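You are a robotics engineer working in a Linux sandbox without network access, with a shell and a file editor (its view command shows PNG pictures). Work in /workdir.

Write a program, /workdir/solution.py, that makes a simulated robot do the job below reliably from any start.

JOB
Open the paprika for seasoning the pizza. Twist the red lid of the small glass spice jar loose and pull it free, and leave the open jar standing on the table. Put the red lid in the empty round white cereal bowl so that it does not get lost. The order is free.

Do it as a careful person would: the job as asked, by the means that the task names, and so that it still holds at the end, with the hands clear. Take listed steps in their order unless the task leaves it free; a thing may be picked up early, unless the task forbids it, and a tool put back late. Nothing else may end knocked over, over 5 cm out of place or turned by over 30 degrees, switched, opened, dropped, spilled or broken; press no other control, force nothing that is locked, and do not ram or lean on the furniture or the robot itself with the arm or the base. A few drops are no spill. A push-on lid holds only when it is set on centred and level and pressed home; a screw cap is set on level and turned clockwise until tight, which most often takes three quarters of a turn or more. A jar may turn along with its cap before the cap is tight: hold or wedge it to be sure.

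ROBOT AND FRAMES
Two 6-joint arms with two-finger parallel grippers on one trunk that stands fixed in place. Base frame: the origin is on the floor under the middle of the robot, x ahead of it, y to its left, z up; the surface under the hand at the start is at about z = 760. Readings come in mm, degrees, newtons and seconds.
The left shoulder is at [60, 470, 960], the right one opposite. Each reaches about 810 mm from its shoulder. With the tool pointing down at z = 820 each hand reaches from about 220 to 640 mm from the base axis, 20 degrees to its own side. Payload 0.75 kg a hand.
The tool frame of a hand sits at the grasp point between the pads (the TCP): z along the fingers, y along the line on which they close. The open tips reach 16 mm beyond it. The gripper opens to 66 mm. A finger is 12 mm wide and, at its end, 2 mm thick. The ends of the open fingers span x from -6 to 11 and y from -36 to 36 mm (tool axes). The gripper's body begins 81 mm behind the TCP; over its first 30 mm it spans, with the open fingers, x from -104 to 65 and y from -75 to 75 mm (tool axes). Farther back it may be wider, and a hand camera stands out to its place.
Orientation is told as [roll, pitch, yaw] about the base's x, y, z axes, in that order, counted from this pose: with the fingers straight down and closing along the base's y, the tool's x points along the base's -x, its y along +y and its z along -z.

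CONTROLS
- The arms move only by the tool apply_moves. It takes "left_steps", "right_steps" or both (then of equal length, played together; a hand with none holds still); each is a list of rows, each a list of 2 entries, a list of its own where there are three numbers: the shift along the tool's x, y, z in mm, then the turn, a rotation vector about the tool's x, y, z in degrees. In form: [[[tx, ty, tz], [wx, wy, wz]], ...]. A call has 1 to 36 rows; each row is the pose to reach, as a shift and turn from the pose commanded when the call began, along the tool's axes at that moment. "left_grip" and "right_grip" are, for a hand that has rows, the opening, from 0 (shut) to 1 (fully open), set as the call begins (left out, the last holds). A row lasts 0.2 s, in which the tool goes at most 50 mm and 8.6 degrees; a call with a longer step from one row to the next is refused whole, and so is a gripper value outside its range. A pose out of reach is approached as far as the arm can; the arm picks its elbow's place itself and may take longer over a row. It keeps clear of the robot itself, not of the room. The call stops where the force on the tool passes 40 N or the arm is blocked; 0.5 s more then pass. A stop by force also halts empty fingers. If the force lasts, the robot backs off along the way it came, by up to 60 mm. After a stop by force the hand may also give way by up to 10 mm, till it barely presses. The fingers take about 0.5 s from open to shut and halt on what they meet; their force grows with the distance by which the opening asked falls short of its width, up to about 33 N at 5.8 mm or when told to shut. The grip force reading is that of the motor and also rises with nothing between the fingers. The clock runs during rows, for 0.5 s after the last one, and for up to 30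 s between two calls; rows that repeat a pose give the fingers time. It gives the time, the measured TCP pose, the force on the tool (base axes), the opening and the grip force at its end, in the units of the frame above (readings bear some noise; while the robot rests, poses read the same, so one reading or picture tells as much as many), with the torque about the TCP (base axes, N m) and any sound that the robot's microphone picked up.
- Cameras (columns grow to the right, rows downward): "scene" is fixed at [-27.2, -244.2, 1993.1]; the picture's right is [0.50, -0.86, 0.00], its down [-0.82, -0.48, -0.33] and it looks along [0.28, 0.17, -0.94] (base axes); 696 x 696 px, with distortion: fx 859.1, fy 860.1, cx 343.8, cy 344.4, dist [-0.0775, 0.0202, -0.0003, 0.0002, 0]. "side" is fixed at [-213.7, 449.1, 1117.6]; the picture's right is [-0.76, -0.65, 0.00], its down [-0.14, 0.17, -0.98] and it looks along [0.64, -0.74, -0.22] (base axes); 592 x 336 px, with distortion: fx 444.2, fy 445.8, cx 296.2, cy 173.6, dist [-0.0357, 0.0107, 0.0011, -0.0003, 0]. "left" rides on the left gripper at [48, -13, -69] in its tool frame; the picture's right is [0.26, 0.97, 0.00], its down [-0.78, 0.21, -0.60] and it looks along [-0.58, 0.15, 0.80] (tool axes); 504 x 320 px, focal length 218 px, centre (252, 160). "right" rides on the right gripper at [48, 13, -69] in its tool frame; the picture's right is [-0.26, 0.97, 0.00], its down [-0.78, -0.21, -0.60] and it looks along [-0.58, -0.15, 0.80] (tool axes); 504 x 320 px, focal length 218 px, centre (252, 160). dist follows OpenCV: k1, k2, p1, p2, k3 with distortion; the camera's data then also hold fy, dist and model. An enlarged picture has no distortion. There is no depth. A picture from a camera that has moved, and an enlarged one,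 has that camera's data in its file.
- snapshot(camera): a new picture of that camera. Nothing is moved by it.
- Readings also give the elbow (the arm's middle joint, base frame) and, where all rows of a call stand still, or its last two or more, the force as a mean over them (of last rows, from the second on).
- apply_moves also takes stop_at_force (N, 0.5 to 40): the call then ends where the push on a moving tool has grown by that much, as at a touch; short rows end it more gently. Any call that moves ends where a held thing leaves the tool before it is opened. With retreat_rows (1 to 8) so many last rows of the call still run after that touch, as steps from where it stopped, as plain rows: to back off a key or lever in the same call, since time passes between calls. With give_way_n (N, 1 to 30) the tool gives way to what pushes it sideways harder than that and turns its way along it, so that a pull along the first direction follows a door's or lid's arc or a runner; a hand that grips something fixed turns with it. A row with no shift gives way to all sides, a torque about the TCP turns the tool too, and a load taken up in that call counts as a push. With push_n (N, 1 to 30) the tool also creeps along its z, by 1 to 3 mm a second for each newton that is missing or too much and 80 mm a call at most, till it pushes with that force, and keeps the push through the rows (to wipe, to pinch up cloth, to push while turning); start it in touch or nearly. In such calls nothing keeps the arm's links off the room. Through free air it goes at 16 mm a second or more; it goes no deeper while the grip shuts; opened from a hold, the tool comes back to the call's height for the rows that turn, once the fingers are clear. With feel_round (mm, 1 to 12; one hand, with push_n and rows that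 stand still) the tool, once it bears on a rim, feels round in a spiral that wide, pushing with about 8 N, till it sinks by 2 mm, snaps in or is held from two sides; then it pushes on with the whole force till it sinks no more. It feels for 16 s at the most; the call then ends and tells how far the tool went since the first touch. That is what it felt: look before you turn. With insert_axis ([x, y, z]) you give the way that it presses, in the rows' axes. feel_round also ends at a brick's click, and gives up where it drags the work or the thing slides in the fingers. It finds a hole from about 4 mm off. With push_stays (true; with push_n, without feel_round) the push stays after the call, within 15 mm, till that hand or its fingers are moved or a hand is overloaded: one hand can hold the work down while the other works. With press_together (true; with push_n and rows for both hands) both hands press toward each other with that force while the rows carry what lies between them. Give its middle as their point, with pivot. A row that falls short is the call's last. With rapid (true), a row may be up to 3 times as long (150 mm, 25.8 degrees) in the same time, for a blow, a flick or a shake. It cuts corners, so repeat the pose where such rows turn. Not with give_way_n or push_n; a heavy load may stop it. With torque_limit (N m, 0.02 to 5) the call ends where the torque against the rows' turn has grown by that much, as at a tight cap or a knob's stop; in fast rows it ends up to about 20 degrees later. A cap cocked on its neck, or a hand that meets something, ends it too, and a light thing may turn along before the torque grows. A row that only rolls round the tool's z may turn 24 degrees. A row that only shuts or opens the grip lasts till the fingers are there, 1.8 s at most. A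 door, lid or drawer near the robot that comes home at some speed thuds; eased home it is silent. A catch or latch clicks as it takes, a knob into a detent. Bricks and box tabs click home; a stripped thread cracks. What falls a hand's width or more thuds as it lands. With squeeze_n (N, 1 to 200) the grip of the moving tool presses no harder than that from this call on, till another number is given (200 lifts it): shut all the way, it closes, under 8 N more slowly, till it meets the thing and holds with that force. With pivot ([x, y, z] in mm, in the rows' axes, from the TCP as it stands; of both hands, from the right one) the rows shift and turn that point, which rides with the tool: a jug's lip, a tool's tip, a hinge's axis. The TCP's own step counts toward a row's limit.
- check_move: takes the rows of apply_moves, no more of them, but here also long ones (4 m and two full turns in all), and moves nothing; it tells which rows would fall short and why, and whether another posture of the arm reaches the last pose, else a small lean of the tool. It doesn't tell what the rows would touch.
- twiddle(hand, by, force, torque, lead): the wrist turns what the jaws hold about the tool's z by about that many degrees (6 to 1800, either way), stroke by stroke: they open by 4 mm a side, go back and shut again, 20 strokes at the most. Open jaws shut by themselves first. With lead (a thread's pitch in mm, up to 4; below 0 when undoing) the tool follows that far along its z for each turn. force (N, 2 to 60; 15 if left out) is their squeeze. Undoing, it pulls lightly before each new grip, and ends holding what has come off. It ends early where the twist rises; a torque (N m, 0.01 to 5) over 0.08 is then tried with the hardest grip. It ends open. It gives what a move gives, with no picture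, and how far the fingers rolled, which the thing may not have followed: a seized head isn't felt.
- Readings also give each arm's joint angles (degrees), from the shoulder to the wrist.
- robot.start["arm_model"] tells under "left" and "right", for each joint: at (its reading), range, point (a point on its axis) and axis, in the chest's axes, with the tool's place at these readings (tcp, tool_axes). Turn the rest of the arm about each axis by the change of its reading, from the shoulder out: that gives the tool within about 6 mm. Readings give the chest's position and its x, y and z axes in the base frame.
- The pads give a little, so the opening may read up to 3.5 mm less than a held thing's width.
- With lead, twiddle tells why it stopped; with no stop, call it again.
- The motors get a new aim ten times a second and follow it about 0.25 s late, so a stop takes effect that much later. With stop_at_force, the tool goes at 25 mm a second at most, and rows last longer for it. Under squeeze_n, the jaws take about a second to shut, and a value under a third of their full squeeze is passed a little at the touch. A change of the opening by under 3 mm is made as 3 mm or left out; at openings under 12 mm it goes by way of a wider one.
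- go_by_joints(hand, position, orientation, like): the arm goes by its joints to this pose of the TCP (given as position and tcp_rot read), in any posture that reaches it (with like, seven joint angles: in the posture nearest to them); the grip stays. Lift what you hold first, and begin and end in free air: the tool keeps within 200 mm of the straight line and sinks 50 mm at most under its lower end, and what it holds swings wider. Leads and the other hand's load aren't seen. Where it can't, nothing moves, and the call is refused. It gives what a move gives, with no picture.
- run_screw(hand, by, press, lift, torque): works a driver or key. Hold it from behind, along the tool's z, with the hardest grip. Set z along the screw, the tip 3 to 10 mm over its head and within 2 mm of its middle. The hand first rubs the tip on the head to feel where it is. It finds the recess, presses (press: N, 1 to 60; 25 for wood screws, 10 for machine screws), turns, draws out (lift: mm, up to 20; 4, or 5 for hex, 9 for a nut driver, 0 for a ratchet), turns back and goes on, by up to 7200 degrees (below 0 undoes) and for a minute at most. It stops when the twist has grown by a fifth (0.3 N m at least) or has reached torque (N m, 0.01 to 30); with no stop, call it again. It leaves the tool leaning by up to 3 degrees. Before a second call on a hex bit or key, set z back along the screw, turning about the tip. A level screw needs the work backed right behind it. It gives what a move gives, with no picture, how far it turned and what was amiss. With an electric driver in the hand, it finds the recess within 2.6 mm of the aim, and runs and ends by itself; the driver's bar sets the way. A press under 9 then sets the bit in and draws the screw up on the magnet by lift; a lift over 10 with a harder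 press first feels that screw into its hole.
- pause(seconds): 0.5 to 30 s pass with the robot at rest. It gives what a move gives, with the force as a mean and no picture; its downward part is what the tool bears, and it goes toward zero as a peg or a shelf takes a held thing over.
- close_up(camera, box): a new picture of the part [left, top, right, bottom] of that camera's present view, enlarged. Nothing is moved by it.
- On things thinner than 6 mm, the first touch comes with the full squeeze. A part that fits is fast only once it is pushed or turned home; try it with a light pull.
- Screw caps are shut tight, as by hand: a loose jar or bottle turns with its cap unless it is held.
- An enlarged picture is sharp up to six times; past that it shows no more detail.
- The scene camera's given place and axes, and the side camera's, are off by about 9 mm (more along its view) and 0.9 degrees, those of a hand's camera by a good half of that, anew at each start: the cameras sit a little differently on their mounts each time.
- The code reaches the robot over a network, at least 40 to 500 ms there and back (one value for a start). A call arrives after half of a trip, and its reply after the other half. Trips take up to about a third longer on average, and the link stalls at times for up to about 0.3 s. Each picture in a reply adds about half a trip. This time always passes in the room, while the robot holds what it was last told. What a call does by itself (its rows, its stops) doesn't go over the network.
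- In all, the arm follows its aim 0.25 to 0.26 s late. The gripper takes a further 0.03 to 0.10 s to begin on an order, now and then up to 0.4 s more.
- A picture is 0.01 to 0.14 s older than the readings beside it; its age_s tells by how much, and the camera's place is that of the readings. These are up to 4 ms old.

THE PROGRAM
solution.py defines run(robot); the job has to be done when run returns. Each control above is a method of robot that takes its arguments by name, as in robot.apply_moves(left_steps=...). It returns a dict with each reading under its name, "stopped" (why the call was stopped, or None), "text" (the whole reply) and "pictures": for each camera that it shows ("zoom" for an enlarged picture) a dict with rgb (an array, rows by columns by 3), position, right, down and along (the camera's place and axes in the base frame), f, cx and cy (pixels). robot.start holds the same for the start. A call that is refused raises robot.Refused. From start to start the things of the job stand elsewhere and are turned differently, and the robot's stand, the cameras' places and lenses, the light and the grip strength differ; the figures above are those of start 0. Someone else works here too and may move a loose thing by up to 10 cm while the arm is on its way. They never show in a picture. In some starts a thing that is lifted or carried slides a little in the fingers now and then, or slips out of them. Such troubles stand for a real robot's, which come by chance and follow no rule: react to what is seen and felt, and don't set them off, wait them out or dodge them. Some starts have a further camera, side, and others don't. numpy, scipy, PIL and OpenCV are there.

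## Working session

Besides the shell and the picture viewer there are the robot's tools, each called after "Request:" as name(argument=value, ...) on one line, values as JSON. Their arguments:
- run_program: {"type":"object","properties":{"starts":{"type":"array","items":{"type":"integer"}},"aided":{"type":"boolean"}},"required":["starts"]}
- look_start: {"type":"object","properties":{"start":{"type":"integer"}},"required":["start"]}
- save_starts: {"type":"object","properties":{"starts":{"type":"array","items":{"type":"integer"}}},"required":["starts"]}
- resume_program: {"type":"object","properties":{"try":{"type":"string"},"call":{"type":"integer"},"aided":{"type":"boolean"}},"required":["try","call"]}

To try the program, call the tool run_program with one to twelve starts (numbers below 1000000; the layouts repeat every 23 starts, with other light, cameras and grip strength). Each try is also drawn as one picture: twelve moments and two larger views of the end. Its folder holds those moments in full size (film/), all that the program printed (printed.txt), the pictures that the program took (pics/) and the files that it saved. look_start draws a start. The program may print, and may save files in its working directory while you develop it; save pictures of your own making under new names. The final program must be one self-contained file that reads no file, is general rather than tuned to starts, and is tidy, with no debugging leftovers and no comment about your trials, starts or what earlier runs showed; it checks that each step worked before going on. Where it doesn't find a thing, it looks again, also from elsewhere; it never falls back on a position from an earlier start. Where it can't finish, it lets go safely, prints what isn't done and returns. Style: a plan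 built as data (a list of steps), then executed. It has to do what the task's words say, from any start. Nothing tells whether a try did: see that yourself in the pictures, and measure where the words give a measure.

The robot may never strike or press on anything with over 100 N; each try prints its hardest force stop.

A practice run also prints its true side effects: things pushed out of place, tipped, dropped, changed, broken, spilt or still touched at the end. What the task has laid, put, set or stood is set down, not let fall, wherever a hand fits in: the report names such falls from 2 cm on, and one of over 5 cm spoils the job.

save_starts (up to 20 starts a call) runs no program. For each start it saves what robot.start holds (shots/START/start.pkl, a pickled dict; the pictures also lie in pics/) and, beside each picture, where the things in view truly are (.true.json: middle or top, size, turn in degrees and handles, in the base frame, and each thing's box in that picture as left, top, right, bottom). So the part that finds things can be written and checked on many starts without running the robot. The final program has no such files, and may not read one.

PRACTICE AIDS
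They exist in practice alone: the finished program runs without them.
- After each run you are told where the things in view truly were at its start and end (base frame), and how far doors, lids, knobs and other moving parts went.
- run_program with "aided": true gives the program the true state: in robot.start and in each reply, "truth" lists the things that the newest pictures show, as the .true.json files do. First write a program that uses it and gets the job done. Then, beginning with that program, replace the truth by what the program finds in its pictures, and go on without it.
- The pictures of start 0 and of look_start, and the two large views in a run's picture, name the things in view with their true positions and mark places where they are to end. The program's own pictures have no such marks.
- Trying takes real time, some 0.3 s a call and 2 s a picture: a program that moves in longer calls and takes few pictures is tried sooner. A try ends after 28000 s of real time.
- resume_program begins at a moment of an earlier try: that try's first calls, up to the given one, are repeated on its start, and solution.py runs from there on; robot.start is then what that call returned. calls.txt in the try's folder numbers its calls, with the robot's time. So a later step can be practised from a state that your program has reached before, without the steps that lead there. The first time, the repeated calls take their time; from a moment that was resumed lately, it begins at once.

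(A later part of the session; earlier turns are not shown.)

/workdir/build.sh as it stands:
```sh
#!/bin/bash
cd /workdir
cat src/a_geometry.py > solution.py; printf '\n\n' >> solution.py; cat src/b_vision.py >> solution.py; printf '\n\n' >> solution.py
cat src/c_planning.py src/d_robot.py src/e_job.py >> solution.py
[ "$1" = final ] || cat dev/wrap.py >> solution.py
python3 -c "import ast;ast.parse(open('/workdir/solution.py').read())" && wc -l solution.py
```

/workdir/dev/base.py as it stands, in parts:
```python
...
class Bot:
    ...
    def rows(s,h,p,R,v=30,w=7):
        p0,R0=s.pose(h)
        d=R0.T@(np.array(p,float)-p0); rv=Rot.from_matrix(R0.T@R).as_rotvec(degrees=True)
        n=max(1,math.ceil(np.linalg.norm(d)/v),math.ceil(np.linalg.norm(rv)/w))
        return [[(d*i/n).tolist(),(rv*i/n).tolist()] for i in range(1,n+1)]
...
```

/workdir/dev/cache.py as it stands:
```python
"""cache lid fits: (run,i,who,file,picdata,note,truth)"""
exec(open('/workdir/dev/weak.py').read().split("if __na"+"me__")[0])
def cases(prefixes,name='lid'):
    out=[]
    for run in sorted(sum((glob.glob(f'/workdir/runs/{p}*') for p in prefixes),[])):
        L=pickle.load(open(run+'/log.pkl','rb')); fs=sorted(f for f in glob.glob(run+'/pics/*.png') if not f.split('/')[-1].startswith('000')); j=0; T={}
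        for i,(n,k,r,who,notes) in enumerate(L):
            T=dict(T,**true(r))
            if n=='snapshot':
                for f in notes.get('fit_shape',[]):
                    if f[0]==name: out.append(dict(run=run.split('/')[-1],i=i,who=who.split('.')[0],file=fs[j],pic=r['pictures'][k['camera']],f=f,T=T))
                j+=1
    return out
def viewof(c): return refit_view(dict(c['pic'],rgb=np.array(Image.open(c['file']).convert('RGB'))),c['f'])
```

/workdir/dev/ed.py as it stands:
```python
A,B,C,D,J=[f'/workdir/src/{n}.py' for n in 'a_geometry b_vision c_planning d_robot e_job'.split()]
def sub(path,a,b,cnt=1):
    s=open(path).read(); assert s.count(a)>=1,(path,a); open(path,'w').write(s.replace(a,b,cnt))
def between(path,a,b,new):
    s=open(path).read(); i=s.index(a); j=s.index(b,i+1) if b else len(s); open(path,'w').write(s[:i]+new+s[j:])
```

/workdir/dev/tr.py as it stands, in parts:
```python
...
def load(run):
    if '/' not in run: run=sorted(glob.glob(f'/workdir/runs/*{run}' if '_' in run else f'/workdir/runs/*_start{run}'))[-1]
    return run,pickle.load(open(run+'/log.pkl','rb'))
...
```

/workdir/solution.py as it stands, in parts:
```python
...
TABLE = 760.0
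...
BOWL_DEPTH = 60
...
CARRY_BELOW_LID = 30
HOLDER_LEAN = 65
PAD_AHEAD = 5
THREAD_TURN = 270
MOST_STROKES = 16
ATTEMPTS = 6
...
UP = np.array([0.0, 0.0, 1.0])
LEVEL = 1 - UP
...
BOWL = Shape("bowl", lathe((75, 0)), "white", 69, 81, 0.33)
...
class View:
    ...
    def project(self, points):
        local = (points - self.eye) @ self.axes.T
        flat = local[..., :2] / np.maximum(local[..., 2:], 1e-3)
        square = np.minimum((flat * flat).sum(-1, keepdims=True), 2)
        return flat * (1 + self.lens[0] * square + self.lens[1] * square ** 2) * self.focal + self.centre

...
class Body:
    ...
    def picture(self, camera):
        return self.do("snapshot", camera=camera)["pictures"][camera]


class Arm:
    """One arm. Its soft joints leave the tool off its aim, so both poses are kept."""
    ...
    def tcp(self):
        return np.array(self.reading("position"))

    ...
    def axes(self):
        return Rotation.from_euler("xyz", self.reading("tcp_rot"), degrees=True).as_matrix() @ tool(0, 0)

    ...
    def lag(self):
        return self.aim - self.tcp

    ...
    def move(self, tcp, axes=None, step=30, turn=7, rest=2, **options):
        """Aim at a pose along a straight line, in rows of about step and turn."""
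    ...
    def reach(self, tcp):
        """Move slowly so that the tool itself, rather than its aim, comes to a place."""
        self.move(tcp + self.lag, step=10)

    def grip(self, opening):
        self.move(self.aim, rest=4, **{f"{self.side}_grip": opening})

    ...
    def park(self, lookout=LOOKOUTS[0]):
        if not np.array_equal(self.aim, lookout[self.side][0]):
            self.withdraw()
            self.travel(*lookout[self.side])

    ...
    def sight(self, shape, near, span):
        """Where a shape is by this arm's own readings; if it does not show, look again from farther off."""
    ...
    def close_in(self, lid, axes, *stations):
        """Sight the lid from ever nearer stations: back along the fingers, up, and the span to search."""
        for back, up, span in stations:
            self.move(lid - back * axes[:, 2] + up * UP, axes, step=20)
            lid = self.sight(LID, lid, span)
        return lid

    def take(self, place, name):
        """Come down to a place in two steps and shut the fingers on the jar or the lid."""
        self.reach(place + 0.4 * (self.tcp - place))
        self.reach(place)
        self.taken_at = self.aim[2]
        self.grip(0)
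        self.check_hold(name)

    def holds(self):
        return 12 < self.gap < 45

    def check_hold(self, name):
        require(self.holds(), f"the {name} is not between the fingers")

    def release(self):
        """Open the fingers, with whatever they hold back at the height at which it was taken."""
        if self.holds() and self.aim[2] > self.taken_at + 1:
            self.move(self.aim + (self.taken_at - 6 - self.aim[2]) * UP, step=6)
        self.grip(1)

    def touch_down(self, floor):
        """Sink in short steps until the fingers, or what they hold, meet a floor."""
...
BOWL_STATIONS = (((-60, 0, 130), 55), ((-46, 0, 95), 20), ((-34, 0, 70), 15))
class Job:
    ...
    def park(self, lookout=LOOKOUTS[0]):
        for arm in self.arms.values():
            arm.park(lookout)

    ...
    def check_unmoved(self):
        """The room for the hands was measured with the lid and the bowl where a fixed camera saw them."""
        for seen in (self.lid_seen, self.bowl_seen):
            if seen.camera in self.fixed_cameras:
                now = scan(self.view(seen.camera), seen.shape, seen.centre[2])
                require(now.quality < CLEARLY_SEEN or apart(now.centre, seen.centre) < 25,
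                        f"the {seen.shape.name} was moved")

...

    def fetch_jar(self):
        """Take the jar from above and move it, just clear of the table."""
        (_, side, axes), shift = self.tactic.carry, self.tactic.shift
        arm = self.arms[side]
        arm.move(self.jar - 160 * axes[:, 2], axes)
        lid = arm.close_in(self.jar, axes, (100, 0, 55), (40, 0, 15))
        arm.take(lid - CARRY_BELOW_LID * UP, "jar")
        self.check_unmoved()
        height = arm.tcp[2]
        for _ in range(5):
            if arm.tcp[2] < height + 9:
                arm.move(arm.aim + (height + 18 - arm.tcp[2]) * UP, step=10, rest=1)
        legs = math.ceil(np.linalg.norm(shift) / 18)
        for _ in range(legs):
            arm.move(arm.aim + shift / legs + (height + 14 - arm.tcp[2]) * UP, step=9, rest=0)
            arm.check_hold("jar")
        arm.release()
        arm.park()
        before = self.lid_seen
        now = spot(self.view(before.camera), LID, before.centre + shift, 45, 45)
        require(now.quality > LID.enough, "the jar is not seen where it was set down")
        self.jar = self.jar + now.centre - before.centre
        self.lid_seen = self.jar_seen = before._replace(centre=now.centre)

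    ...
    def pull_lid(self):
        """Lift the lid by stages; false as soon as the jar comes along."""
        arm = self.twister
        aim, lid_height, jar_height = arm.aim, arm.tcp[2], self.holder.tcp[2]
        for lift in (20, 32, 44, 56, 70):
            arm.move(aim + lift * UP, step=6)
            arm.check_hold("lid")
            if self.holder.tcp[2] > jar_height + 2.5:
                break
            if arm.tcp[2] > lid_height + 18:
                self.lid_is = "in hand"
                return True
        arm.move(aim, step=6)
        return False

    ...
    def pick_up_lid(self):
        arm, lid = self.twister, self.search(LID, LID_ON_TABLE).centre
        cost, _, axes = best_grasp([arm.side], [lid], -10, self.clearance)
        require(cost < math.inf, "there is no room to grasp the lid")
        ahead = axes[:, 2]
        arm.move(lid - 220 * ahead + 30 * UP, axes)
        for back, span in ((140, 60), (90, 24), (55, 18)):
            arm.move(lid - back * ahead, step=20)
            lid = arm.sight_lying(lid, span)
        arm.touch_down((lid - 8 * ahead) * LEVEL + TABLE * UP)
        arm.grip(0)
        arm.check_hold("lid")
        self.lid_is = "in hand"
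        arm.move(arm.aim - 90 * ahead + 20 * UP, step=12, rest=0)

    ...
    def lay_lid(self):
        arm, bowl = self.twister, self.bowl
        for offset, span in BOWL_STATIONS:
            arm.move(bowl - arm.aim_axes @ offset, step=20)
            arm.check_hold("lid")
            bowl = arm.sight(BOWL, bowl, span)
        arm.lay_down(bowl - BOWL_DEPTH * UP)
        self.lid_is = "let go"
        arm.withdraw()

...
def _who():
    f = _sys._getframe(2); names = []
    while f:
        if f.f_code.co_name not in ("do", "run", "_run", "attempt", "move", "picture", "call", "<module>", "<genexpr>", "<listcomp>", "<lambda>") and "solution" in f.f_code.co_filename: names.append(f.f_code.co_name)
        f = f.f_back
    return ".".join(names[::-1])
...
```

View /workdir/runs/021_start164/film.png

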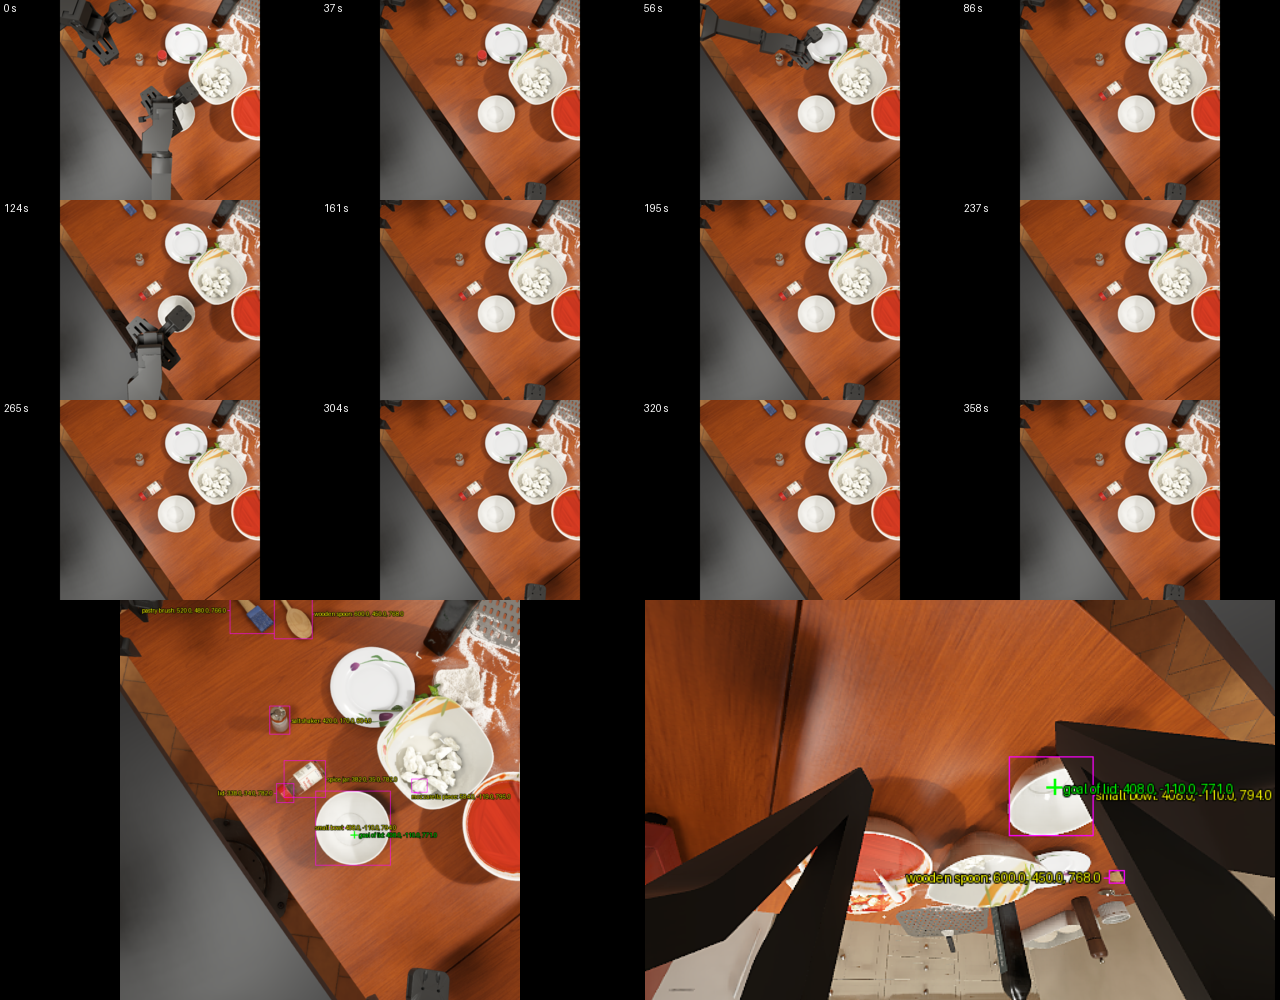

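```bash
cd /workdir && cat > dev/carry.py <<'E'
import sys,glob; sys.path.insert(0,'/workdir/dev')
from tr import *
for run in sorted(sum((glob.glob(f'/workdir/runs/{p}*') for p in sys.argv[1:]),[])):
    L=pickle.load(open(run+'/log.pkl','rb')); rows=[]
    for n,k,r,who,notes in L:
        if who.startswith('fetch_jar') and not any(w in who for w in('close_in','park','reach')):
            for side,p,R in notes.get('aim',[]):
                t=np.array(r[side+'_position']); rows.append((who,t[2],t[2]-p[2],side,r[side+'_finger_gap']))
    g=[i for i,r in enumerate(rows) if r[0].endswith('take.grip')]
    if g: z0=rows[g[0]][1]; print(run.split('start')[-1],rows[0][3][0],' '.join(('|' if 'release' in r[0] else '')+f"{r[1]-z0:.0f}/{r[2]:.0f}" for r in rows[g[0]:]))
E
python3 dev/carry.py 017 019 020 021
```

```text
103 l 0/3 0/-14 9/-23 22/-14 30/2 14/2 |-0/9 |-3/7
108 l 0/1 0/-16 13/-21 16/-19 16/-16 17/-13 18/-10 18/-6 20/-0 13/-1 15/0 14/0 |1/8 |1/8
109 r 0/1 0/-17 8/-26 18/-26 36/-4 18/-1 14/-0 15/1 |0/8 |0/7
111 l 0/4 0/-14 15/-17 26/-5 20/0 14/1 13/-0 14/0 |-0/10 |-6/5
114 l 0/6 -0/-12 10/-20 18/-15 14/-15 15/-14 14/-14 15/-13 15/-12 14/-12 13/-12 14/-12 14/-12 |1/13 |-7/5
95 l 0/7 -0/-11 6/-23 16/-24 17/-21 16/-20 14/-19 14/-19 15/-18 15/-17 16/-15 16/-13 |5/19 |-6/7
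98 l 0/2 0/-15 12/-21 27/-9 24/2 14/2 13/1 15/3 12/1 14/1 |-0/8 |-4/4
99 l 0/5 -0/-13 12/-19 18/-15 14/-15 14/-15 15/-14 14/-14 |0/11 |-4/7
117 l 0/4 0/-14 10/-21 16/-19 21/-13 27/1 15/2 15/2 |-1/10 |-3/7
118 l 0/6 2/-10 6/-22 15/-24 18/-21 15/-19 15/-19 14/-19 15/-18 15/-17 15/-16 16/-14 20/-7 |15/28 |-6/6
119 l 0/5 0/-12 9/-21 25/-10 25/1 14/1 14/1 14/1 14/0 14/-0 |-1/11 |-6/6
121 l 0/7 0/-11 7/-22 18/-22 19/-17 15/-16 15/-15 15/-15 15/-14 14/-13 14/-13 16/-12 14/-11 |-0/13 |-8/5
122 l 0/5 0/-13 11/-20 17/-17 24/-6 22/1 |0/11 |-6/4
123 l 0/6 -0/-12 14/-16 18/-11 15/-11 14/-10 15/-10 |-0/12 |-6/6
125 r 0/2 0/-16 7/-26 16/-28 19/-23 15/-22 16/-20 14/-20 16/-18 |6/15 |0/9
126 l 0/2 0/-16 11/-23 19/-19 15/-18 14/-18 |-0/7 |-2/5
127 l 0/4 0/-14 14/-18 34/3 13/2 13/1 16/2 12/1 15/1 |1/11 |-4/6
128 l 0/1 0/-16 15/-20 25/-8 23/1 |0/7 |-3/5
129 l 0/7 0/-11 13/-16 27/-3 17/0 14/1 14/1 14/1 13/-0 |1/14 |1/14
130 l 0/6 0/-12 10/-20 18/-15 18/-12 18/-8 18/-4 18/0 18/5 18/9 19/14 19/19 |19/31 |-6/6
131 l 0/2 1/-15 13/-20 14/-19 20/-13 23/-4 19/2 19/7 19/12 19/17 19/22 -5/3 |-5/3
134 l 0/6 0/-12 14/-16 18/-12 22/-4 20/2 14/2 15/3 |0/12 |-6/6
137 l 0/4 -0/-14 12/-21 19/-16 13/-17 15/-15 14/-15 15/-14 14/-15 15/-13 14/-14 14/-14 14/-13 14/-13 |1/11 |-5/4
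144 l 0/7 1/-10 9/-19 16/-17 15/-16 15/-14 14/-14 14/-13 15/-12 14/-12 15/-11 15/-10 14/-10 15/-9 |8/20 |-6/7
141 l 0/3 2/-14 9/-23 17/-24 19/-19 14/-19 15/-18 15/-18 14/-17 15/-17 15/-16 13/-17 14/-17 |0/9 |-2/6
151 l 0/4 1/-13 12/-19 14/-19 15/-18 |0/10 |-3/6
153 l 0/5 0/-13 11/-20 20/-14 14/-14 16/-12 13/-13 14/-13 16/-11 14/-11 14/-11 15/-9 |1/12 |-6/5
155 r 0/2 0/-16 8/-27 18/-26 33/-7 20/-1 |0/8 |0/8
157 l 0/6 0/-12 14/-16 19/-11 22/-3 20/2 14/2 14/2 |-0/12 |-7/5
160 l 0/2 -0/-17 14/-20 28/-6 20/0 15/1 14/0 13/-1 14/-1 13/-1 14/-1 |1/8 |-4/4
164 l 0/7 1/-10 5/-24 17/-25 21/-17 22/-10 22/-2 22/6 22/14 23/23 21/29 19/34 -10/10 |-14/7
167 l 0/5 0/-12 7/-23 20/-21 18/-17 14/-17 14/-17 15/-15 15/-14 14/-14 15/-13 15/-12 15/-11 |-0/11 |-6/5
183 l 0/4 0/-14 11/-21 18/-17 15/-16 15/-15 15/-14 14/-15 15/-14 15/-13 14/-13 14/-12 14/-13 14/-13 15/-12 |0/10 |-7/3
190 l 0/3 0/-15 11/-22 19/-18 15/-16 14/-17 15/-16 15/-15 14/-15 15/-14 15/-13 14/-13 14/-13 15/-12 |2/11 |-4/5
```

```bash
cd /workdir && python3 - <<'E'
exec(open('/workdir/dev/ed.py').read())
between(D,"    def release(self):",None,'''    def touch_down(self, depth):
        """Sink in short steps, by depth at the most, until the fingers or what they hold meet a floor."""
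        for _ in range(math.ceil(depth / 5)):
            height = self.tcp[2]
            self.move(self.aim - 5 * UP)
            if self.tcp[2] > height - 2.5:
                break
        self.taken_at = self.aim[2]

    def release(self):
        """Open the fingers. What they have lifted may have slid in them, so it is first let down by feel."""
        if self.holds() and self.aim[2] > self.taken_at + 1:
            self.move(self.aim - (self.lag[2] + STICTION) * UP, step=6)
            self.touch_down(self.aim[2] - self.taken_at + 6)
        self.grip(1)

    def lay_down(self, floor):
        for height in (75, 32):
            self.reach(floor + height * UP)
        self.touch_down(30)
        self.check_hold("lid")
        self.grip(0.8)
        self.move(self.aim + 90 * UP, step=12, rest=0)
        self.grip(1)


''')
sub(A,"PAD_AHEAD = 5\n","PAD_AHEAD = 5\nSTICTION = 10\n")
sub(J,'''        arm.touch_down((lid - 8 * ahead) * LEVEL + TABLE * UP)
''','''        arm.reach((lid - 8 * ahead) * LEVEL + (TABLE + 32) * UP)
        arm.touch_down(30)
''')
between(J,"    def fetch_jar","        arm.release()\n        arm.park()\n        before",'''    def fetch_jar(self):
        """Take the jar from above and move it just clear of the table, never pressing down on the way."""
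        (_, side, axes), shift = self.tactic.carry, self.tactic.shift
        arm = self.arms[side]
        arm.move(self.jar - 160 * axes[:, 2], axes)
        lid = arm.close_in(self.jar, axes, (100, 0, 55), (40, 0, 15))
        arm.take(lid - CARRY_BELOW_LID * UP, "jar")
        self.check_unmoved()
        hover = arm.tcp[2] + 12
        for _ in range(6):
            if arm.tcp[2] < hover - 5:
                arm.move(arm.aim + (hover - arm.tcp[2]) * UP, step=10, rest=1)
        legs = math.ceil(np.linalg.norm(shift) / 18)
        for _ in range(legs):
            arm.move(arm.aim + shift / legs + max(hover - arm.tcp[2], 0) * UP, step=9, rest=0)
            arm.check_hold("jar")
''')
sub(J,'''        arm, bowl = self.twister, self.bowl
        for offset, span in BOWL_STATIONS:
            arm.move(bowl - arm.aim_axes @ offset, step=20)
            arm.check_hold("lid")
            bowl = arm.sight(BOWL, bowl, span)
        arm.lay_down(bowl - BOWL_DEPTH * UP)
''','''        arm = self.twister
        for offset, span in BOWL_STATIONS:
            arm.move(self.bowl - arm.aim_axes @ offset, step=20)
            arm.check_hold("lid")
            self.bowl = arm.sight(BOWL, self.bowl, span)
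        arm.lay_down(self.bowl - BOWL_DEPTH * UP)
''')
E
cat > dev/watch.py <<'E'


# ---- development: truth after every move of the jar's carry
_move = Arm.move
def _watching(self, tcp, axes=None, **k):
    _move(self, tcp, axes, **k)
    w = _who()
    if w.startswith("fetch_jar") and "close_in" not in w and "park" not in w:
        self.body.picture(self.side)
Arm.move = _watching
E
./build.sh; cat dev/watch.py >> solution.py
python3 dev/tr.py 021_start190 4 28 | grep -v park | cut -c1-130; python3 - <<'E'
import sys; sys.path.insert(0,'dev')
exec(open('dev/cache.py').read())
cs=[c for c in cases(['021_start190','017_start103','021_start160'],'lid') if c['f'][4]<0.6]
ims=[]
for c in cs:
    im=np.array(Image.open(c['file']).convert('RGB')); w=viewof(c); f=c['f']; print(c['run'],c['i'],c['who'],f[1],f[2],f[3],f[4])
    for p,col in ((f[1],(0,0,255)),(f[3],(0,255,0))): cv2.circle(im,tuple(w.project(p).astype(int).tolist()),3,col,-1)
    ims.append(im)
Image.fromarray(np.hstack(ims)).save('pics/weak.png')
E
```

```text
968 solution.py
/workdir/runs/021_start190 162
4 look_around.survey.search.find.view  spot lid (486,126,854) q1.00
6 look_around.survey.look  mount q0.98
7 look_around.survey r (373,-34,996) e(-1,-4,3) F(-10,-16,-5) g66.1
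9 look_around.survey.look  lid (499,149,854) q0.94
10 look_around.survey r (415,29,978) e(-1,-4,3) F(-12,-16,-2) g66.1
12 look_around.survey.look  lid (494,147,856) q0.92
15 look_around.survey.look  mount q0.98
16 look_around.survey l (426,161,1013) e(0,2,2) F(-14,12,-5) g66.1
18 look_around.survey.look  lid (501,125,827) q0.00
19 look_around.survey l (372,239,1005) e(1,-2,-6) F(13,-10,3) g66.1
21 look_around.survey.look  lid (492,129,849) q0.88
22 look_around.survey l (463,207,1013) e(-2,1,2) F(-17,10,-6) g66.1
24 look_around.survey.look  lid (488,128,856) q0.90
26 look_around.survey.check_unmoved.view  spot lid (486,126,854) q1.00
27 look_around.survey.check_unmoved.view  spot bowl (345,-42,828) q1.00
017_start103 21 look_around [454.8  37.5 854. ] (60, 30) [446.6  37.6 847.3] 0.0
021_start160 63 hold_jar [465.6  11.6 834.6] (20, 18.0) [463.9  19.5 844.6] 0.5208333333333334
021_start190 18 look_around [496.5 148.4 854. ] (60, 30) [501.2 125.1 826.8] 0.0
```

View /workdir/pics/weak.png

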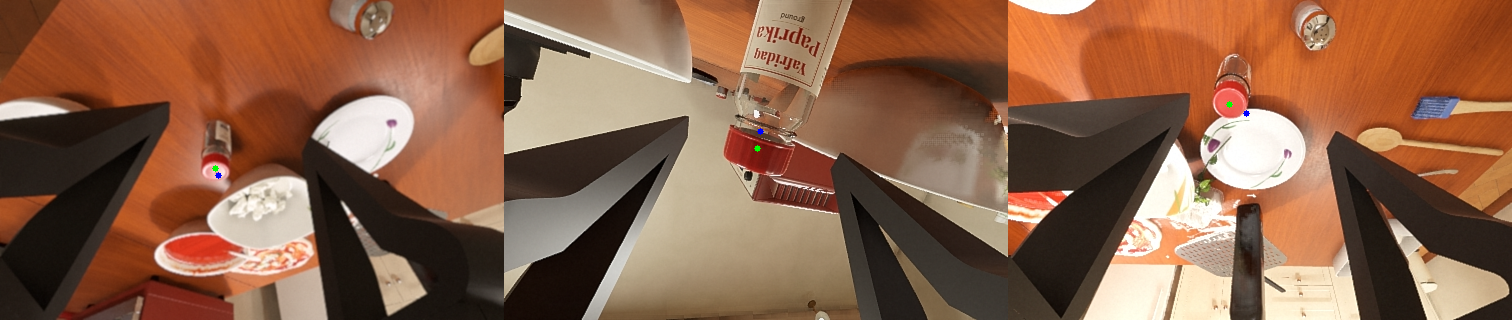

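```bash
cd /workdir && cat build.sh && wc -l src/* && cat src/e_job.py
```

```text
#!/bin/bash
cd /workdir
cat src/a_geometry.py > solution.py; printf '\n\n' >> solution.py; cat src/b_vision.py >> solution.py; printf '\n\n' >> solution.py
cat src/c_planning.py src/d_robot.py src/e_job.py >> solution.py
[ "$1" = final ] || cat dev/wrap.py >> solution.py
python3 -c "import ast;ast.parse(open('/workdir/solution.py').read())" && wc -l solution.py
  127 src/a_geometry.py
  227 src/b_vision.py
  101 src/c_planning.py
  179 src/d_robot.py
  289 src/e_job.py
  923 total
# ---------------------------------------------------------------- the job

Step = namedtuple("Step", "goal action")
SURVEY = {"right": ((0, 150), (0, 65)), "left": ((55, 65), (0, 150), (-55, 65))}
BOWL_STATIONS = (((-60, 0, 130), 55), ((-46, 0, 95), 20), ((-34, 0, 70), 15))


class Job:
    """What is known about the jar, the lid and the bowl, and the steps that act on them."""

    def __init__(self, robot):
        self.body = Body(robot)
        self.arms = {side: Arm(self.body, side) for side in SHOULDERS}
        self.holder, self.twister = self.arms["left"], self.arms["right"]
        self.fixed_cameras = [camera for camera in ("scene", "side") if camera in robot.start["pictures"]]
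        self.lid_is = "on the jar"
        self.turned = 0
        self.lid_seen = self.jar_seen = self.bowl_seen = None
        self.jar = self.bowl = self.surroundings = self.tactic = None

    # ---- looking

    def view(self, camera):
        return self.arms[camera].look() if camera in self.arms else View(self.body.picture(camera))

    def park(self, lookout=LOOKOUTS[0]):
        for arm in self.arms.values():
            arm.park(lookout)

    def find(self, shape, height, cameras):
        """A clear sighting by a fixed camera, or one on which two cameras agree, or None."""
        likely = []
        for camera in cameras:
            view = self.view(camera)
            fit = scan(view, shape, height)
            if fit.quality > CLEARLY_SEEN and camera in self.fixed_cameras:
                return Sighting(shape, camera, view, fit.centre)
            if fit.quality > LIKELY_SEEN:
                likely.append(Sighting(shape, camera, view, fit.centre))
        return next((a for a, b in itertools.combinations(likely, 2) if apart(a.centre, b.centre) < 45), None)

    def search(self, shape, height):
        """Look for a shape with the arms at one lookout after another; at last with the hands' cameras too."""
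        for cameras, lookout in itertools.product((self.fixed_cameras, [*self.fixed_cameras, *self.arms]), LOOKOUTS):
            self.park(lookout)
            sighting = self.find(shape, height, cameras)
            if sighting:
                self.park()
                return sighting
        raise Trouble(f"the {shape.name} is nowhere to be seen")

    def survey(self):
        """Look at the lid from several sides to learn where there is room; false if it is not on the jar."""
        self.lid_seen = self.search(LID, LID_ON_JAR)
        sightings, lid = [], self.lid_seen.centre
        for side, stations in SURVEY.items():
            arm = self.arms[side]
            if arm.mount is None:
                arm.look()
            for swing, back in stations:
                pose = vantage(side, lid, swing, back)
                if pose:
                    arm.move(*pose)
                    view = arm.look()
                    fit = fit_shape(view, LID, lid, 60, 30)
                    if fit.quality > LID.enough:
                        sightings.append(Sighting(LID, side, view, fit.centre))
                        lid = np.mean([seen.centre for seen in sightings], 0) * LEVEL + LID_ON_JAR * UP
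            arm.park()
        if len(sightings) < 2:
            return False
        self.check_unmoved()
        self.jar, self.jar_seen = lid, self.lid_seen
        edge = table_edge(self.view("scene"), self.lid_seen.centre) + lid[0] - self.lid_seen.centre[0]
        self.surroundings = Surroundings(lid, edge, [self.lid_seen, *sightings])
        return True

    def look_around(self):
        """Find the bowl, and find out where the lid is."""
        self.bowl_seen = self.search(BOWL, BOWL_RIM)
        self.bowl = self.bowl_seen.centre
        if self.lid_is == "in hand":
            return
        loose = self.turned > THREAD_TURN
        if loose and attempt(self.check_lid):
            self.lid_is = "in the bowl"
        elif self.survey():
            self.lid_is = "on the jar"
            self.tactic = choose_tactic(self.surroundings, self.jar)
        else:
            require(loose, "the hands' cameras do not find the lid")
            self.lid_is = "on the table"

    def check_unmoved(self):
        """The room for the hands was measured with the lid and the bowl where a fixed camera saw them."""
        for seen in (self.lid_seen, self.bowl_seen):
            if seen.camera in self.fixed_cameras:
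                now = scan(self.view(seen.camera), seen.shape, seen.centre[2])
                require(now.quality < CLEARLY_SEEN or apart(now.centre, seen.centre) < 25,
                        f"the {seen.shape.name} was moved")

    def check_lid(self):
        """Look down into the bowl."""
        arm, pose = self.twister, vantage("right", self.bowl, 0, 45)
        require(pose, "the bowl is out of reach")
        arm.move(*pose)
        arm.sight_lying(arm.sight(BOWL, self.bowl, 55) + (9 - BOWL_DEPTH) * UP, 36)
        self.park()

    def check_jar(self):
        """The open jar is clear glass; it shows by hiding the table behind it."""
        _, camera, _, top = self.jar_seen
        require(self.view(camera).sees_past(JAR + top, top).mean() < 0.6, "the jar is not seen standing in its place")

    # ---- opening the jar

    def fetch_jar(self):
        """Take the jar from above and move it just clear of the table, never pressing down on the way."""
        (_, side, axes), shift = self.tactic.carry, self.tactic.shift
        arm = self.arms[side]
        arm.move(self.jar - 160 * axes[:, 2], axes)
        lid = arm.close_in(self.jar, axes, (100, 0, 55), (40, 0, 15))
        arm.take(lid - CARRY_BELOW_LID * UP, "jar")
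        self.check_unmoved()
        hover = arm.tcp[2] + 12
        for _ in range(6):
            if arm.tcp[2] < hover - 5:
                arm.move(arm.aim + (hover - arm.tcp[2]) * UP, step=10, rest=1)
        legs = math.ceil(np.linalg.norm(shift) / 18)
        for _ in range(legs):
            arm.move(arm.aim + shift / legs + max(hover - arm.tcp[2], 0) * UP, step=9, rest=0)
            arm.check_hold("jar")
        arm.release()
        arm.park()
        before = self.lid_seen
        now = spot(self.view(before.camera), LID, before.centre + shift, 45, 45)
        require(now.quality > LID.enough, "the jar is not seen where it was set down")
        self.jar = self.jar + now.centre - before.centre
        self.lid_seen = self.jar_seen = before._replace(centre=now.centre)

    def hold_jar(self):
        arm, axes = self.holder, tool(self.tactic.heading, HOLDER_LEAN)
        ahead = axes[:, 2]
        arm.travel(self.jar - 130 * ahead + 59 * UP, axes, -1)
        lid = arm.close_in(self.jar, axes, (130, 0, 75), (60, -5, 20))
        self.check_unmoved()
        arm.take(lid - HOLD_BELOW_LID * UP - PAD_AHEAD * ahead, "jar")

    def unscrew(self):
        """Turn the lid in strokes, with a new grip for each, until it lifts off."""
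        arm, stroke = self.twister, self.tactic.stroke
        first, last = tool(stroke.start, stroke.lean), tool(stroke.start + stroke.span, stroke.lean)
        arm.move(self.jar - 120 * first[:, 2] + 35 * UP, first)
        lid = arm.close_in(self.jar, first, (80, 15, 55), (40, 10, 15))
        upright = None
        for _ in range(MOST_STROKES):
            lid = arm.close_in(lid, first, (20, 8, 15))
            upright = lid if upright is None else upright
            arm.take(lid - PAD_AHEAD * first[:, 2], "lid")
            self.turned += stroke.span
            arm.move(arm.aim + PAD_AHEAD * (first - last)[:, 2] + (upright - lid) * LEVEL, last, turn=4)
            self.holder.check_hold("jar")
            if self.turned > THREAD_TURN and self.pull_lid():
                return
            arm.release()
            arm.move(lid - 25 * last[:, 2] + 40 * UP, rest=0)
            arm.move(lid - 35 * first[:, 2] + 40 * UP, first, rest=0)
        raise Trouble("the lid does not come loose")

    def pull_lid(self):
        """Lift the lid by stages; false as soon as the jar comes along."""
        arm = self.twister
        aim, lid_height, jar_height = arm.aim, arm.tcp[2], self.holder.tcp[2]
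        for lift in (20, 32, 44, 56, 70):
            arm.move(aim + lift * UP, step=6)
            arm.check_hold("lid")
            if self.holder.tcp[2] > jar_height + 2.5:
                break
            if arm.tcp[2] > lid_height + 18:
                self.lid_is = "in hand"
                return True
        arm.move(aim, step=6)
        return False

    def release_jar(self):
        self.holder.release()
        self.holder.park()

    # ---- placing the lid

    def clearance(self, points):
        """The room around the open jar, which topples easily and so gets the widest berth."""
        return min(clear_of(points, self.jar_seen.centre + 5 * UP, 22) - 23, clear_of(points, self.bowl, 75),
                   self.surroundings.clearance(points) + 14)

    def pick_up_lid(self):
        arm, lid = self.twister, self.search(LID, LID_ON_TABLE).centre
        cost, _, axes = best_grasp([arm.side], [lid], -10, self.clearance)
        require(cost < math.inf, "there is no room to grasp the lid")
        ahead = axes[:, 2]
        arm.move(lid - 220 * ahead + 30 * UP, axes)
        for back, span in ((140, 60), (90, 24), (55, 18)):
            arm.move(lid - back * ahead, step=20)
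            lid = arm.sight_lying(lid, span)
        arm.reach((lid - 8 * ahead) * LEVEL + (TABLE + 32) * UP)
        arm.touch_down(30)
        arm.grip(0)
        arm.check_hold("lid")
        self.lid_is = "in hand"
        arm.move(arm.aim - 90 * ahead + 20 * UP, step=12, rest=0)

    def carry_lid(self):
        arm = self.twister
        cost, _, axes = best_grasp([arm.side], [self.bowl], BOWL_DEPTH - 24, lambda points: math.inf)
        require(cost < math.inf, "the bowl is out of reach")
        over = self.bowl - axes @ BOWL_STATIONS[0][0]
        over[2] = self.bowl[2] + 130
        arm.move(arm.aim + max(over[2] - arm.aim[2], 0) * UP, step=15, rest=0)
        arm.move(over, axes, step=20)
        arm.check_hold("lid")

    def lay_lid(self):
        arm = self.twister
        for offset, span in BOWL_STATIONS:
            arm.move(self.bowl - arm.aim_axes @ offset, step=20)
            arm.check_hold("lid")
            self.bowl = arm.sight(BOWL, self.bowl, span)
        arm.lay_down(self.bowl - BOWL_DEPTH * UP)
        self.lid_is = "let go"
        arm.withdraw()

    def put_lid_aside(self):
        """Lay a lid that cannot go into the bowl on the freest patch of table beside the jar."""
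        arm, ring = self.twister, self.jar * LEVEL + 120 * RING[::2] + TABLE * UP
        places = ring[ring[:, 0] > self.surroundings.nearest_x]
        for floor in sorted(places, key=lambda place: -self.clearance(place[None])):
            cost, _, axes = best_grasp([arm.side], [floor], -20, self.clearance)
            if cost < math.inf:
                arm.move(floor + 200 * UP, axes)
                arm.move(floor + 130 * UP)
                arm.lay_down(floor)
                self.lid_is = "on the table"
                return

    def let_go(self):
        """Release the jar and clear both hands; a lid that is in hand stays there."""
        if self.lid_is == "in hand" and not self.twister.holds():
            self.lid_is = "dropped"
        for arm in (self.twister, self.holder):
            if arm is self.holder or self.lid_is != "in hand":
                attempt(arm.release)
            if not attempt(arm.park):
                attempt(arm.park)


def build_plan(job):
    """The steps that are left to do, from where things now are."""
    plan = []
    if job.lid_is == "on the jar":
        if job.tactic.carry:
            plan.append(Step("stand the jar where both hands can work on it", job.fetch_jar))
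        plan += [Step("hold the jar", job.hold_jar),
                 Step("twist the lid loose and pull it free", job.unscrew)]
    if job.lid_is == "on the table":
        plan.append(Step("pick up the lid", job.pick_up_lid))
    if job.lid_is != "in the bowl":
        plan += [Step("carry the lid over to the bowl", job.carry_lid),
                 Step("let go of the jar", job.release_jar),
                 Step("lay the lid in the bowl", job.lay_lid),
                 Step("check that the lid lies in the bowl", job.check_lid)]
    return plan + [Step("check that the open jar stands", job.check_jar)]


def run(robot):
    job = Job(robot)
    plan = [Step("open the jar and lay its lid in the bowl", None)]
    for _ in range(ATTEMPTS):
        if attempt(job.look_around):
            plan = build_plan(job)
            while plan and attempt(plan[0].action):
                plan.pop(0)
            if not plan:
                print("Done: the open jar stands on the table and its lid lies in the bowl.")
                return
        job.let_go()
    if job.lid_is == "in hand":
        attempt(job.put_lid_aside)
        job.let_go()
    print("Not done:", "; ".join(step.goal for step in plan) + ".")
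```

```bash
cd /workdir && cat src/a_geometry.py src/d_robot.py
```

```text
"""Twist the red lid off the spice jar, lay it in the white bowl and leave the jar standing.

The left hand holds the jar from the side. The right hand leans in from above and turns the
lid in strokes. Lengths are in mm and angles in degrees, in the robot's base frame.
"""
import itertools
import math
from collections import namedtuple

import cv2
import numpy as np
from scipy.ndimage import distance_transform_edt, label
from scipy.optimize import least_squares
from scipy.spatial.transform import Rotation

TABLE = 760.0
LID_ON_JAR = TABLE + 94
LID_ON_TABLE = TABLE + 9
BOWL_RIM = TABLE + 68
BOWL_DEPTH = 60
FREE_AIR = TABLE + 205
HOLD_BELOW_LID = 51
CARRY_BELOW_LID = 30
HOLDER_LEAN = 65
PAD_AHEAD = 5
STICTION = 10
THREAD_TURN = 270
MOST_STROKES = 16
ATTEMPTS = 6

SHOULDERS = {"left": np.array([60.0, 470.0, 960.0]), "right": np.array([60.0, -470.0, 960.0])}
UPPER_ARM, FOREARM, HAND_LENGTH, ELBOW_OFFSET = 305.9, 300.0, 199.7, 11.23
EASY_REACH = 552
UP = np.array([0.0, 0.0, 1.0])
LEVEL = 1 - UP
RING = np.array([[math.cos(a), math.sin(a), 0.0] for a in np.arange(48) * math.pi / 24])


class Trouble(Exception):
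    """A step did not work."""


def require(condition, complaint):
    if not condition:
        raise Trouble(complaint)


def attempt(action):
    """Whether an action goes through without trouble."""
    try:
        action()
    except Trouble as trouble:
        print(f"Trouble: {trouble}.")
        return False
    return True


# ---------------------------------------------------------------- geometry

def spin(vector):
    return Rotation.from_rotvec(vector, degrees=True).as_matrix()


def tool(heading, lean):
    """Tool axes with the fingers leaning from straight down toward a heading, closing level."""
    ch, sh = math.cos(math.radians(heading)), math.sin(math.radians(heading))
    cl, sl = math.cos(math.radians(lean)), math.sin(math.radians(lean))
    return np.array([[-cl * ch, -sh, sl * ch], [-cl * sh, ch, sl * sh], [-sl, 0.0, -cl]])


def bearing(side, point):
    x, y, _ = point - SHOULDERS[side]
    return math.degrees(math.atan2(y, x))


def apart(a, b):
    """Distance in the plane of the table."""
    return math.hypot(a[0] - b[0], a[1] - b[1])


def grid(*spans):
    """All points of a centred grid, given as (half width, step) for each axis."""
    axes = [np.arange(-int(half / step), int(half / step) + 1) * step for half, step in spans]
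    return np.stack(np.meshgrid(*axes, indexing="ij"), -1).astype(float)


def lathe(*profile):
    return np.vstack([RING * radius + UP * height for radius, height in profile])


def block(*ranges):
    axes = [np.linspace(low, high, math.ceil((high - low) / 12) + 1) for low, high in ranges]
    return np.stack(np.meshgrid(*axes), -1).reshape(-1, 3)


HAND = np.vstack([
    block((-6, 11), (-40, 40), (4, 16)),
    block((-15, 18), (-50, 50), (-20, -8)),
    block((-30, 27), (-62, 62), (-72, -36)),
    block((-22, 17), (-77, 77), (-103, -72)),
    block((38, 63), (-24, 24), (-97, -72)),
    block((-119, -65), (-22, 22), (-143, -99)),
    block((-45, 25), (-40, 40), (-235, -110)),
])


def posture(side, tcp, axes, wrist_sign):
    """Joint angles for a pose, or None near the arm's limits or with a straight wrist."""
    wrist = tcp - HAND_LENGTH * axes[:, 2] - SHOULDERS[side]
    reach = np.linalg.norm(wrist)
    if not 200 < reach < EASY_REACH:
        return None
    azimuth = math.degrees(math.atan2(wrist[1], wrist[0]))
    rise = math.degrees(math.asin(wrist[2] / reach)
                        + math.acos((UPPER_ARM ** 2 + reach ** 2 - FOREARM ** 2) / (2 * UPPER_ARM * reach)))
    bend = math.degrees(math.acos((reach ** 2 - UPPER_ARM ** 2 - FOREARM ** 2) / (2 * UPPER_ARM * FOREARM)))
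    seen = wrist_sign * tool(azimuth, 90 + rise - bend).T @ axes
    swing = math.degrees(math.atan2(seen[1, 2], seen[0, 2]))
    pitch = math.degrees(math.acos(np.clip(wrist_sign * seen[2, 2], -1, 1)))
    roll = math.degrees(math.atan2(seen[2, 1], -seen[2, 0]))
    if not 16 < pitch < 98 or max(abs(swing), abs(roll)) > 150:
        return None
    mirror = 1 if side == "right" else -1
    return [mirror * azimuth, 90 - rise - ELBOW_OFFSET, 0.0, bend + ELBOW_OFFSET,
            mirror * swing, wrist_sign * pitch, mirror * roll]


# ---------------------------------------------------------------- robot

LOOKOUTS = [{side: (np.array([x, sign * y, z]), tool(-sign * heading, lean))
             for side, sign in (("left", 1), ("right", -1))}
            for x, y, z, heading, lean in ((290.0, 370.0, 1010.0, 45, 10),
                                           (290.0, 130.0, 1070.0, 10, 5),
                                           (330.0, 540.0, 1040.0, 45, 25))]


class Body:
    """The robot and its latest readings."""

    def __init__(self, robot):
        self.robot = robot
        self.readings = robot.start

    def do(self, control, **arguments):
        try:
            reply = getattr(self.robot, control)(**arguments)
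        except self.robot.Refused as refusal:
            raise Trouble(f"the robot refused {control}: {refusal}") from None
        if "left_position" in reply:
            self.readings = reply
        return reply

    def picture(self, camera):
        return self.do("snapshot", camera=camera)["pictures"][camera]


class Arm:
    """One arm. Its soft joints leave the tool off its aim, so both poses are kept."""

    def __init__(self, body, side):
        self.body, self.side = body, side
        self.aim, self.aim_axes = self.tcp, self.axes
        self.mount = None
        self.taken_at = math.inf

    def reading(self, name):
        return self.body.readings[f"{self.side}_{name}"]

    @property
    def tcp(self):
        return np.array(self.reading("position"))

    @property
    def axes(self):
        return Rotation.from_euler("xyz", self.reading("tcp_rot"), degrees=True).as_matrix() @ tool(0, 0)

    @property
    def gap(self):
        return self.reading("finger_gap")

    @property
    def lag(self):
        return self.aim - self.tcp

    def arrive(self, reply, tcp, axes):
        self.aim, self.aim_axes = (self.tcp, self.axes) if reply["stopped"] else (tcp, axes)
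        require(not reply["stopped"], f"the {self.side} arm was stopped: {reply['stopped']}")

    def move(self, tcp, axes=None, step=30, turn=7, rest=2, **options):
        """Aim at a pose along a straight line, in rows of about step and turn."""
        axes = self.aim_axes if axes is None else axes
        shift = self.aim_axes.T @ (tcp - self.aim)
        twist = Rotation.from_matrix(self.aim_axes.T @ axes).as_rotvec(degrees=True)
        count = min(math.ceil(max(np.linalg.norm(shift) / step, np.linalg.norm(twist) / turn, 1)), 36 - rest)
        shares = np.minimum(np.arange(1, count + rest + 1) / count, 1)
        options[f"{self.side}_steps"] = [[(share * shift).tolist(), (share * twist).tolist()] for share in shares]
        self.arrive(self.body.do("apply_moves", **options), tcp, axes)

    def reach(self, tcp):
        """Move slowly so that the tool itself, rather than its aim, comes to a place."""
        self.move(tcp + self.lag, step=10)

    def grip(self, opening):
        self.move(self.aim, rest=4, **{f"{self.side}_grip": opening})

    def travel(self, tcp, axes, wrist_sign=1):
        """Cross free air to a pose, by way of the joints if the wrist has to bend the other way."""
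        angles = Rotation.from_matrix(axes @ tool(0, 0)).as_euler("xyz", degrees=True)
        like = posture(self.side, tcp, axes, wrist_sign)
        require(like, f"the {self.side} arm cannot reach its place")

        def by_joints():
            reply = self.body.do("go_by_joints", hand=self.side, position=tcp.tolist(),
                                 orientation=angles.tolist(), like=like)
            self.arrive(reply, tcp, axes)

        if wrist_sign * self.reading("joint angles")[5] > 0:
            self.move(tcp, axes)
        elif not attempt(by_joints):
            self.move(self.aim + 40 * UP)
            by_joints()

    def withdraw(self):
        """Rise into free air: straight up at first, then also back along the fingers."""
        if self.tcp[2] < FREE_AIR - 30:
            self.move(self.aim + 50 * UP, step=12, rest=0)
            way = UP - self.aim_axes[:, 2]
            self.move(self.aim + way * max(FREE_AIR - self.aim[2], 0) / way[2], step=20, rest=0)

    def park(self, lookout=LOOKOUTS[0]):
        if not np.array_equal(self.aim, lookout[self.side][0]):
            self.withdraw()
            self.travel(*lookout[self.side])

    def look(self):
        """The hand camera's view, corrected by the camera's seat once the open fingers have shown it."""
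        self.body.do("pause", seconds=0.5)
        picture = self.body.picture(self.side)
        if self.mount is None and self.gap > 64:
            quality, *mount = fit_mount(View(picture), self.tcp, self.axes)
            self.mount = mount if quality > 0.85 else None
        shift, twist = self.mount or np.zeros((2, 3))
        return View(picture, self.axes @ shift, spin(self.axes @ twist))

    def sight(self, shape, near, span):
        """Where a shape is by this arm's own readings; if it does not show, look again from farther off."""
        fit = fit_shape(self.look(), shape, near, span, 0.6 * span + 6)
        if fit.quality <= shape.enough:
            self.move(self.aim - 45 * self.aim_axes[:, 2], step=20)
            fit = fit_shape(self.look(), shape, near, span + 10, 0.6 * span + 12)
        require(fit.quality > shape.enough, f"the {shape.name} is not seen where it was")
        return fit.centre

    def sight_lying(self, near, span):
        """Where a lid that lies at a known height is, whichever way up."""
        fit = spot(self.look(), LID, near, span, span)
        require(fit.quality > 0.4, "the lid is not seen lying there")
        return fit.centre

    def close_in(self, lid, axes, *stations):
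        """Sight the lid from ever nearer stations: back along the fingers, up, and the span to search."""
        for back, up, span in stations:
            self.move(lid - back * axes[:, 2] + up * UP, axes, step=20)
            lid = self.sight(LID, lid, span)
        return lid

    def take(self, place, name):
        """Come down to a place in two steps and shut the fingers on the jar or the lid."""
        self.reach(place + 0.4 * (self.tcp - place))
        self.reach(place)
        self.taken_at = self.aim[2]
        self.grip(0)
        self.check_hold(name)

    def holds(self):
        return 12 < self.gap < 45

    def check_hold(self, name):
        require(self.holds(), f"the {name} is not between the fingers")

    def touch_down(self, depth):
        """Sink in short steps, by depth at the most, until the fingers or what they hold meet a floor."""
        for _ in range(math.ceil(depth / 5)):
            height = self.tcp[2]
            self.move(self.aim - 5 * UP)
            if self.tcp[2] > height - 2.5:
                break
        self.taken_at = self.aim[2]

    def release(self):
        """Open the fingers. What they have lifted may have slid in them, so it is first let down by feel."""
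        if self.holds() and self.aim[2] > self.taken_at + 1:
            self.move(self.aim - (self.lag[2] + STICTION) * UP, step=6)
            self.touch_down(self.aim[2] - self.taken_at + 6)
        self.grip(1)

    def lay_down(self, floor):
        for height in (75, 32):
            self.reach(floor + height * UP)
        self.touch_down(30)
        self.check_hold("lid")
        self.grip(0.8)
        self.move(self.aim + 90 * UP, step=12, rest=0)
        self.grip(1)
```

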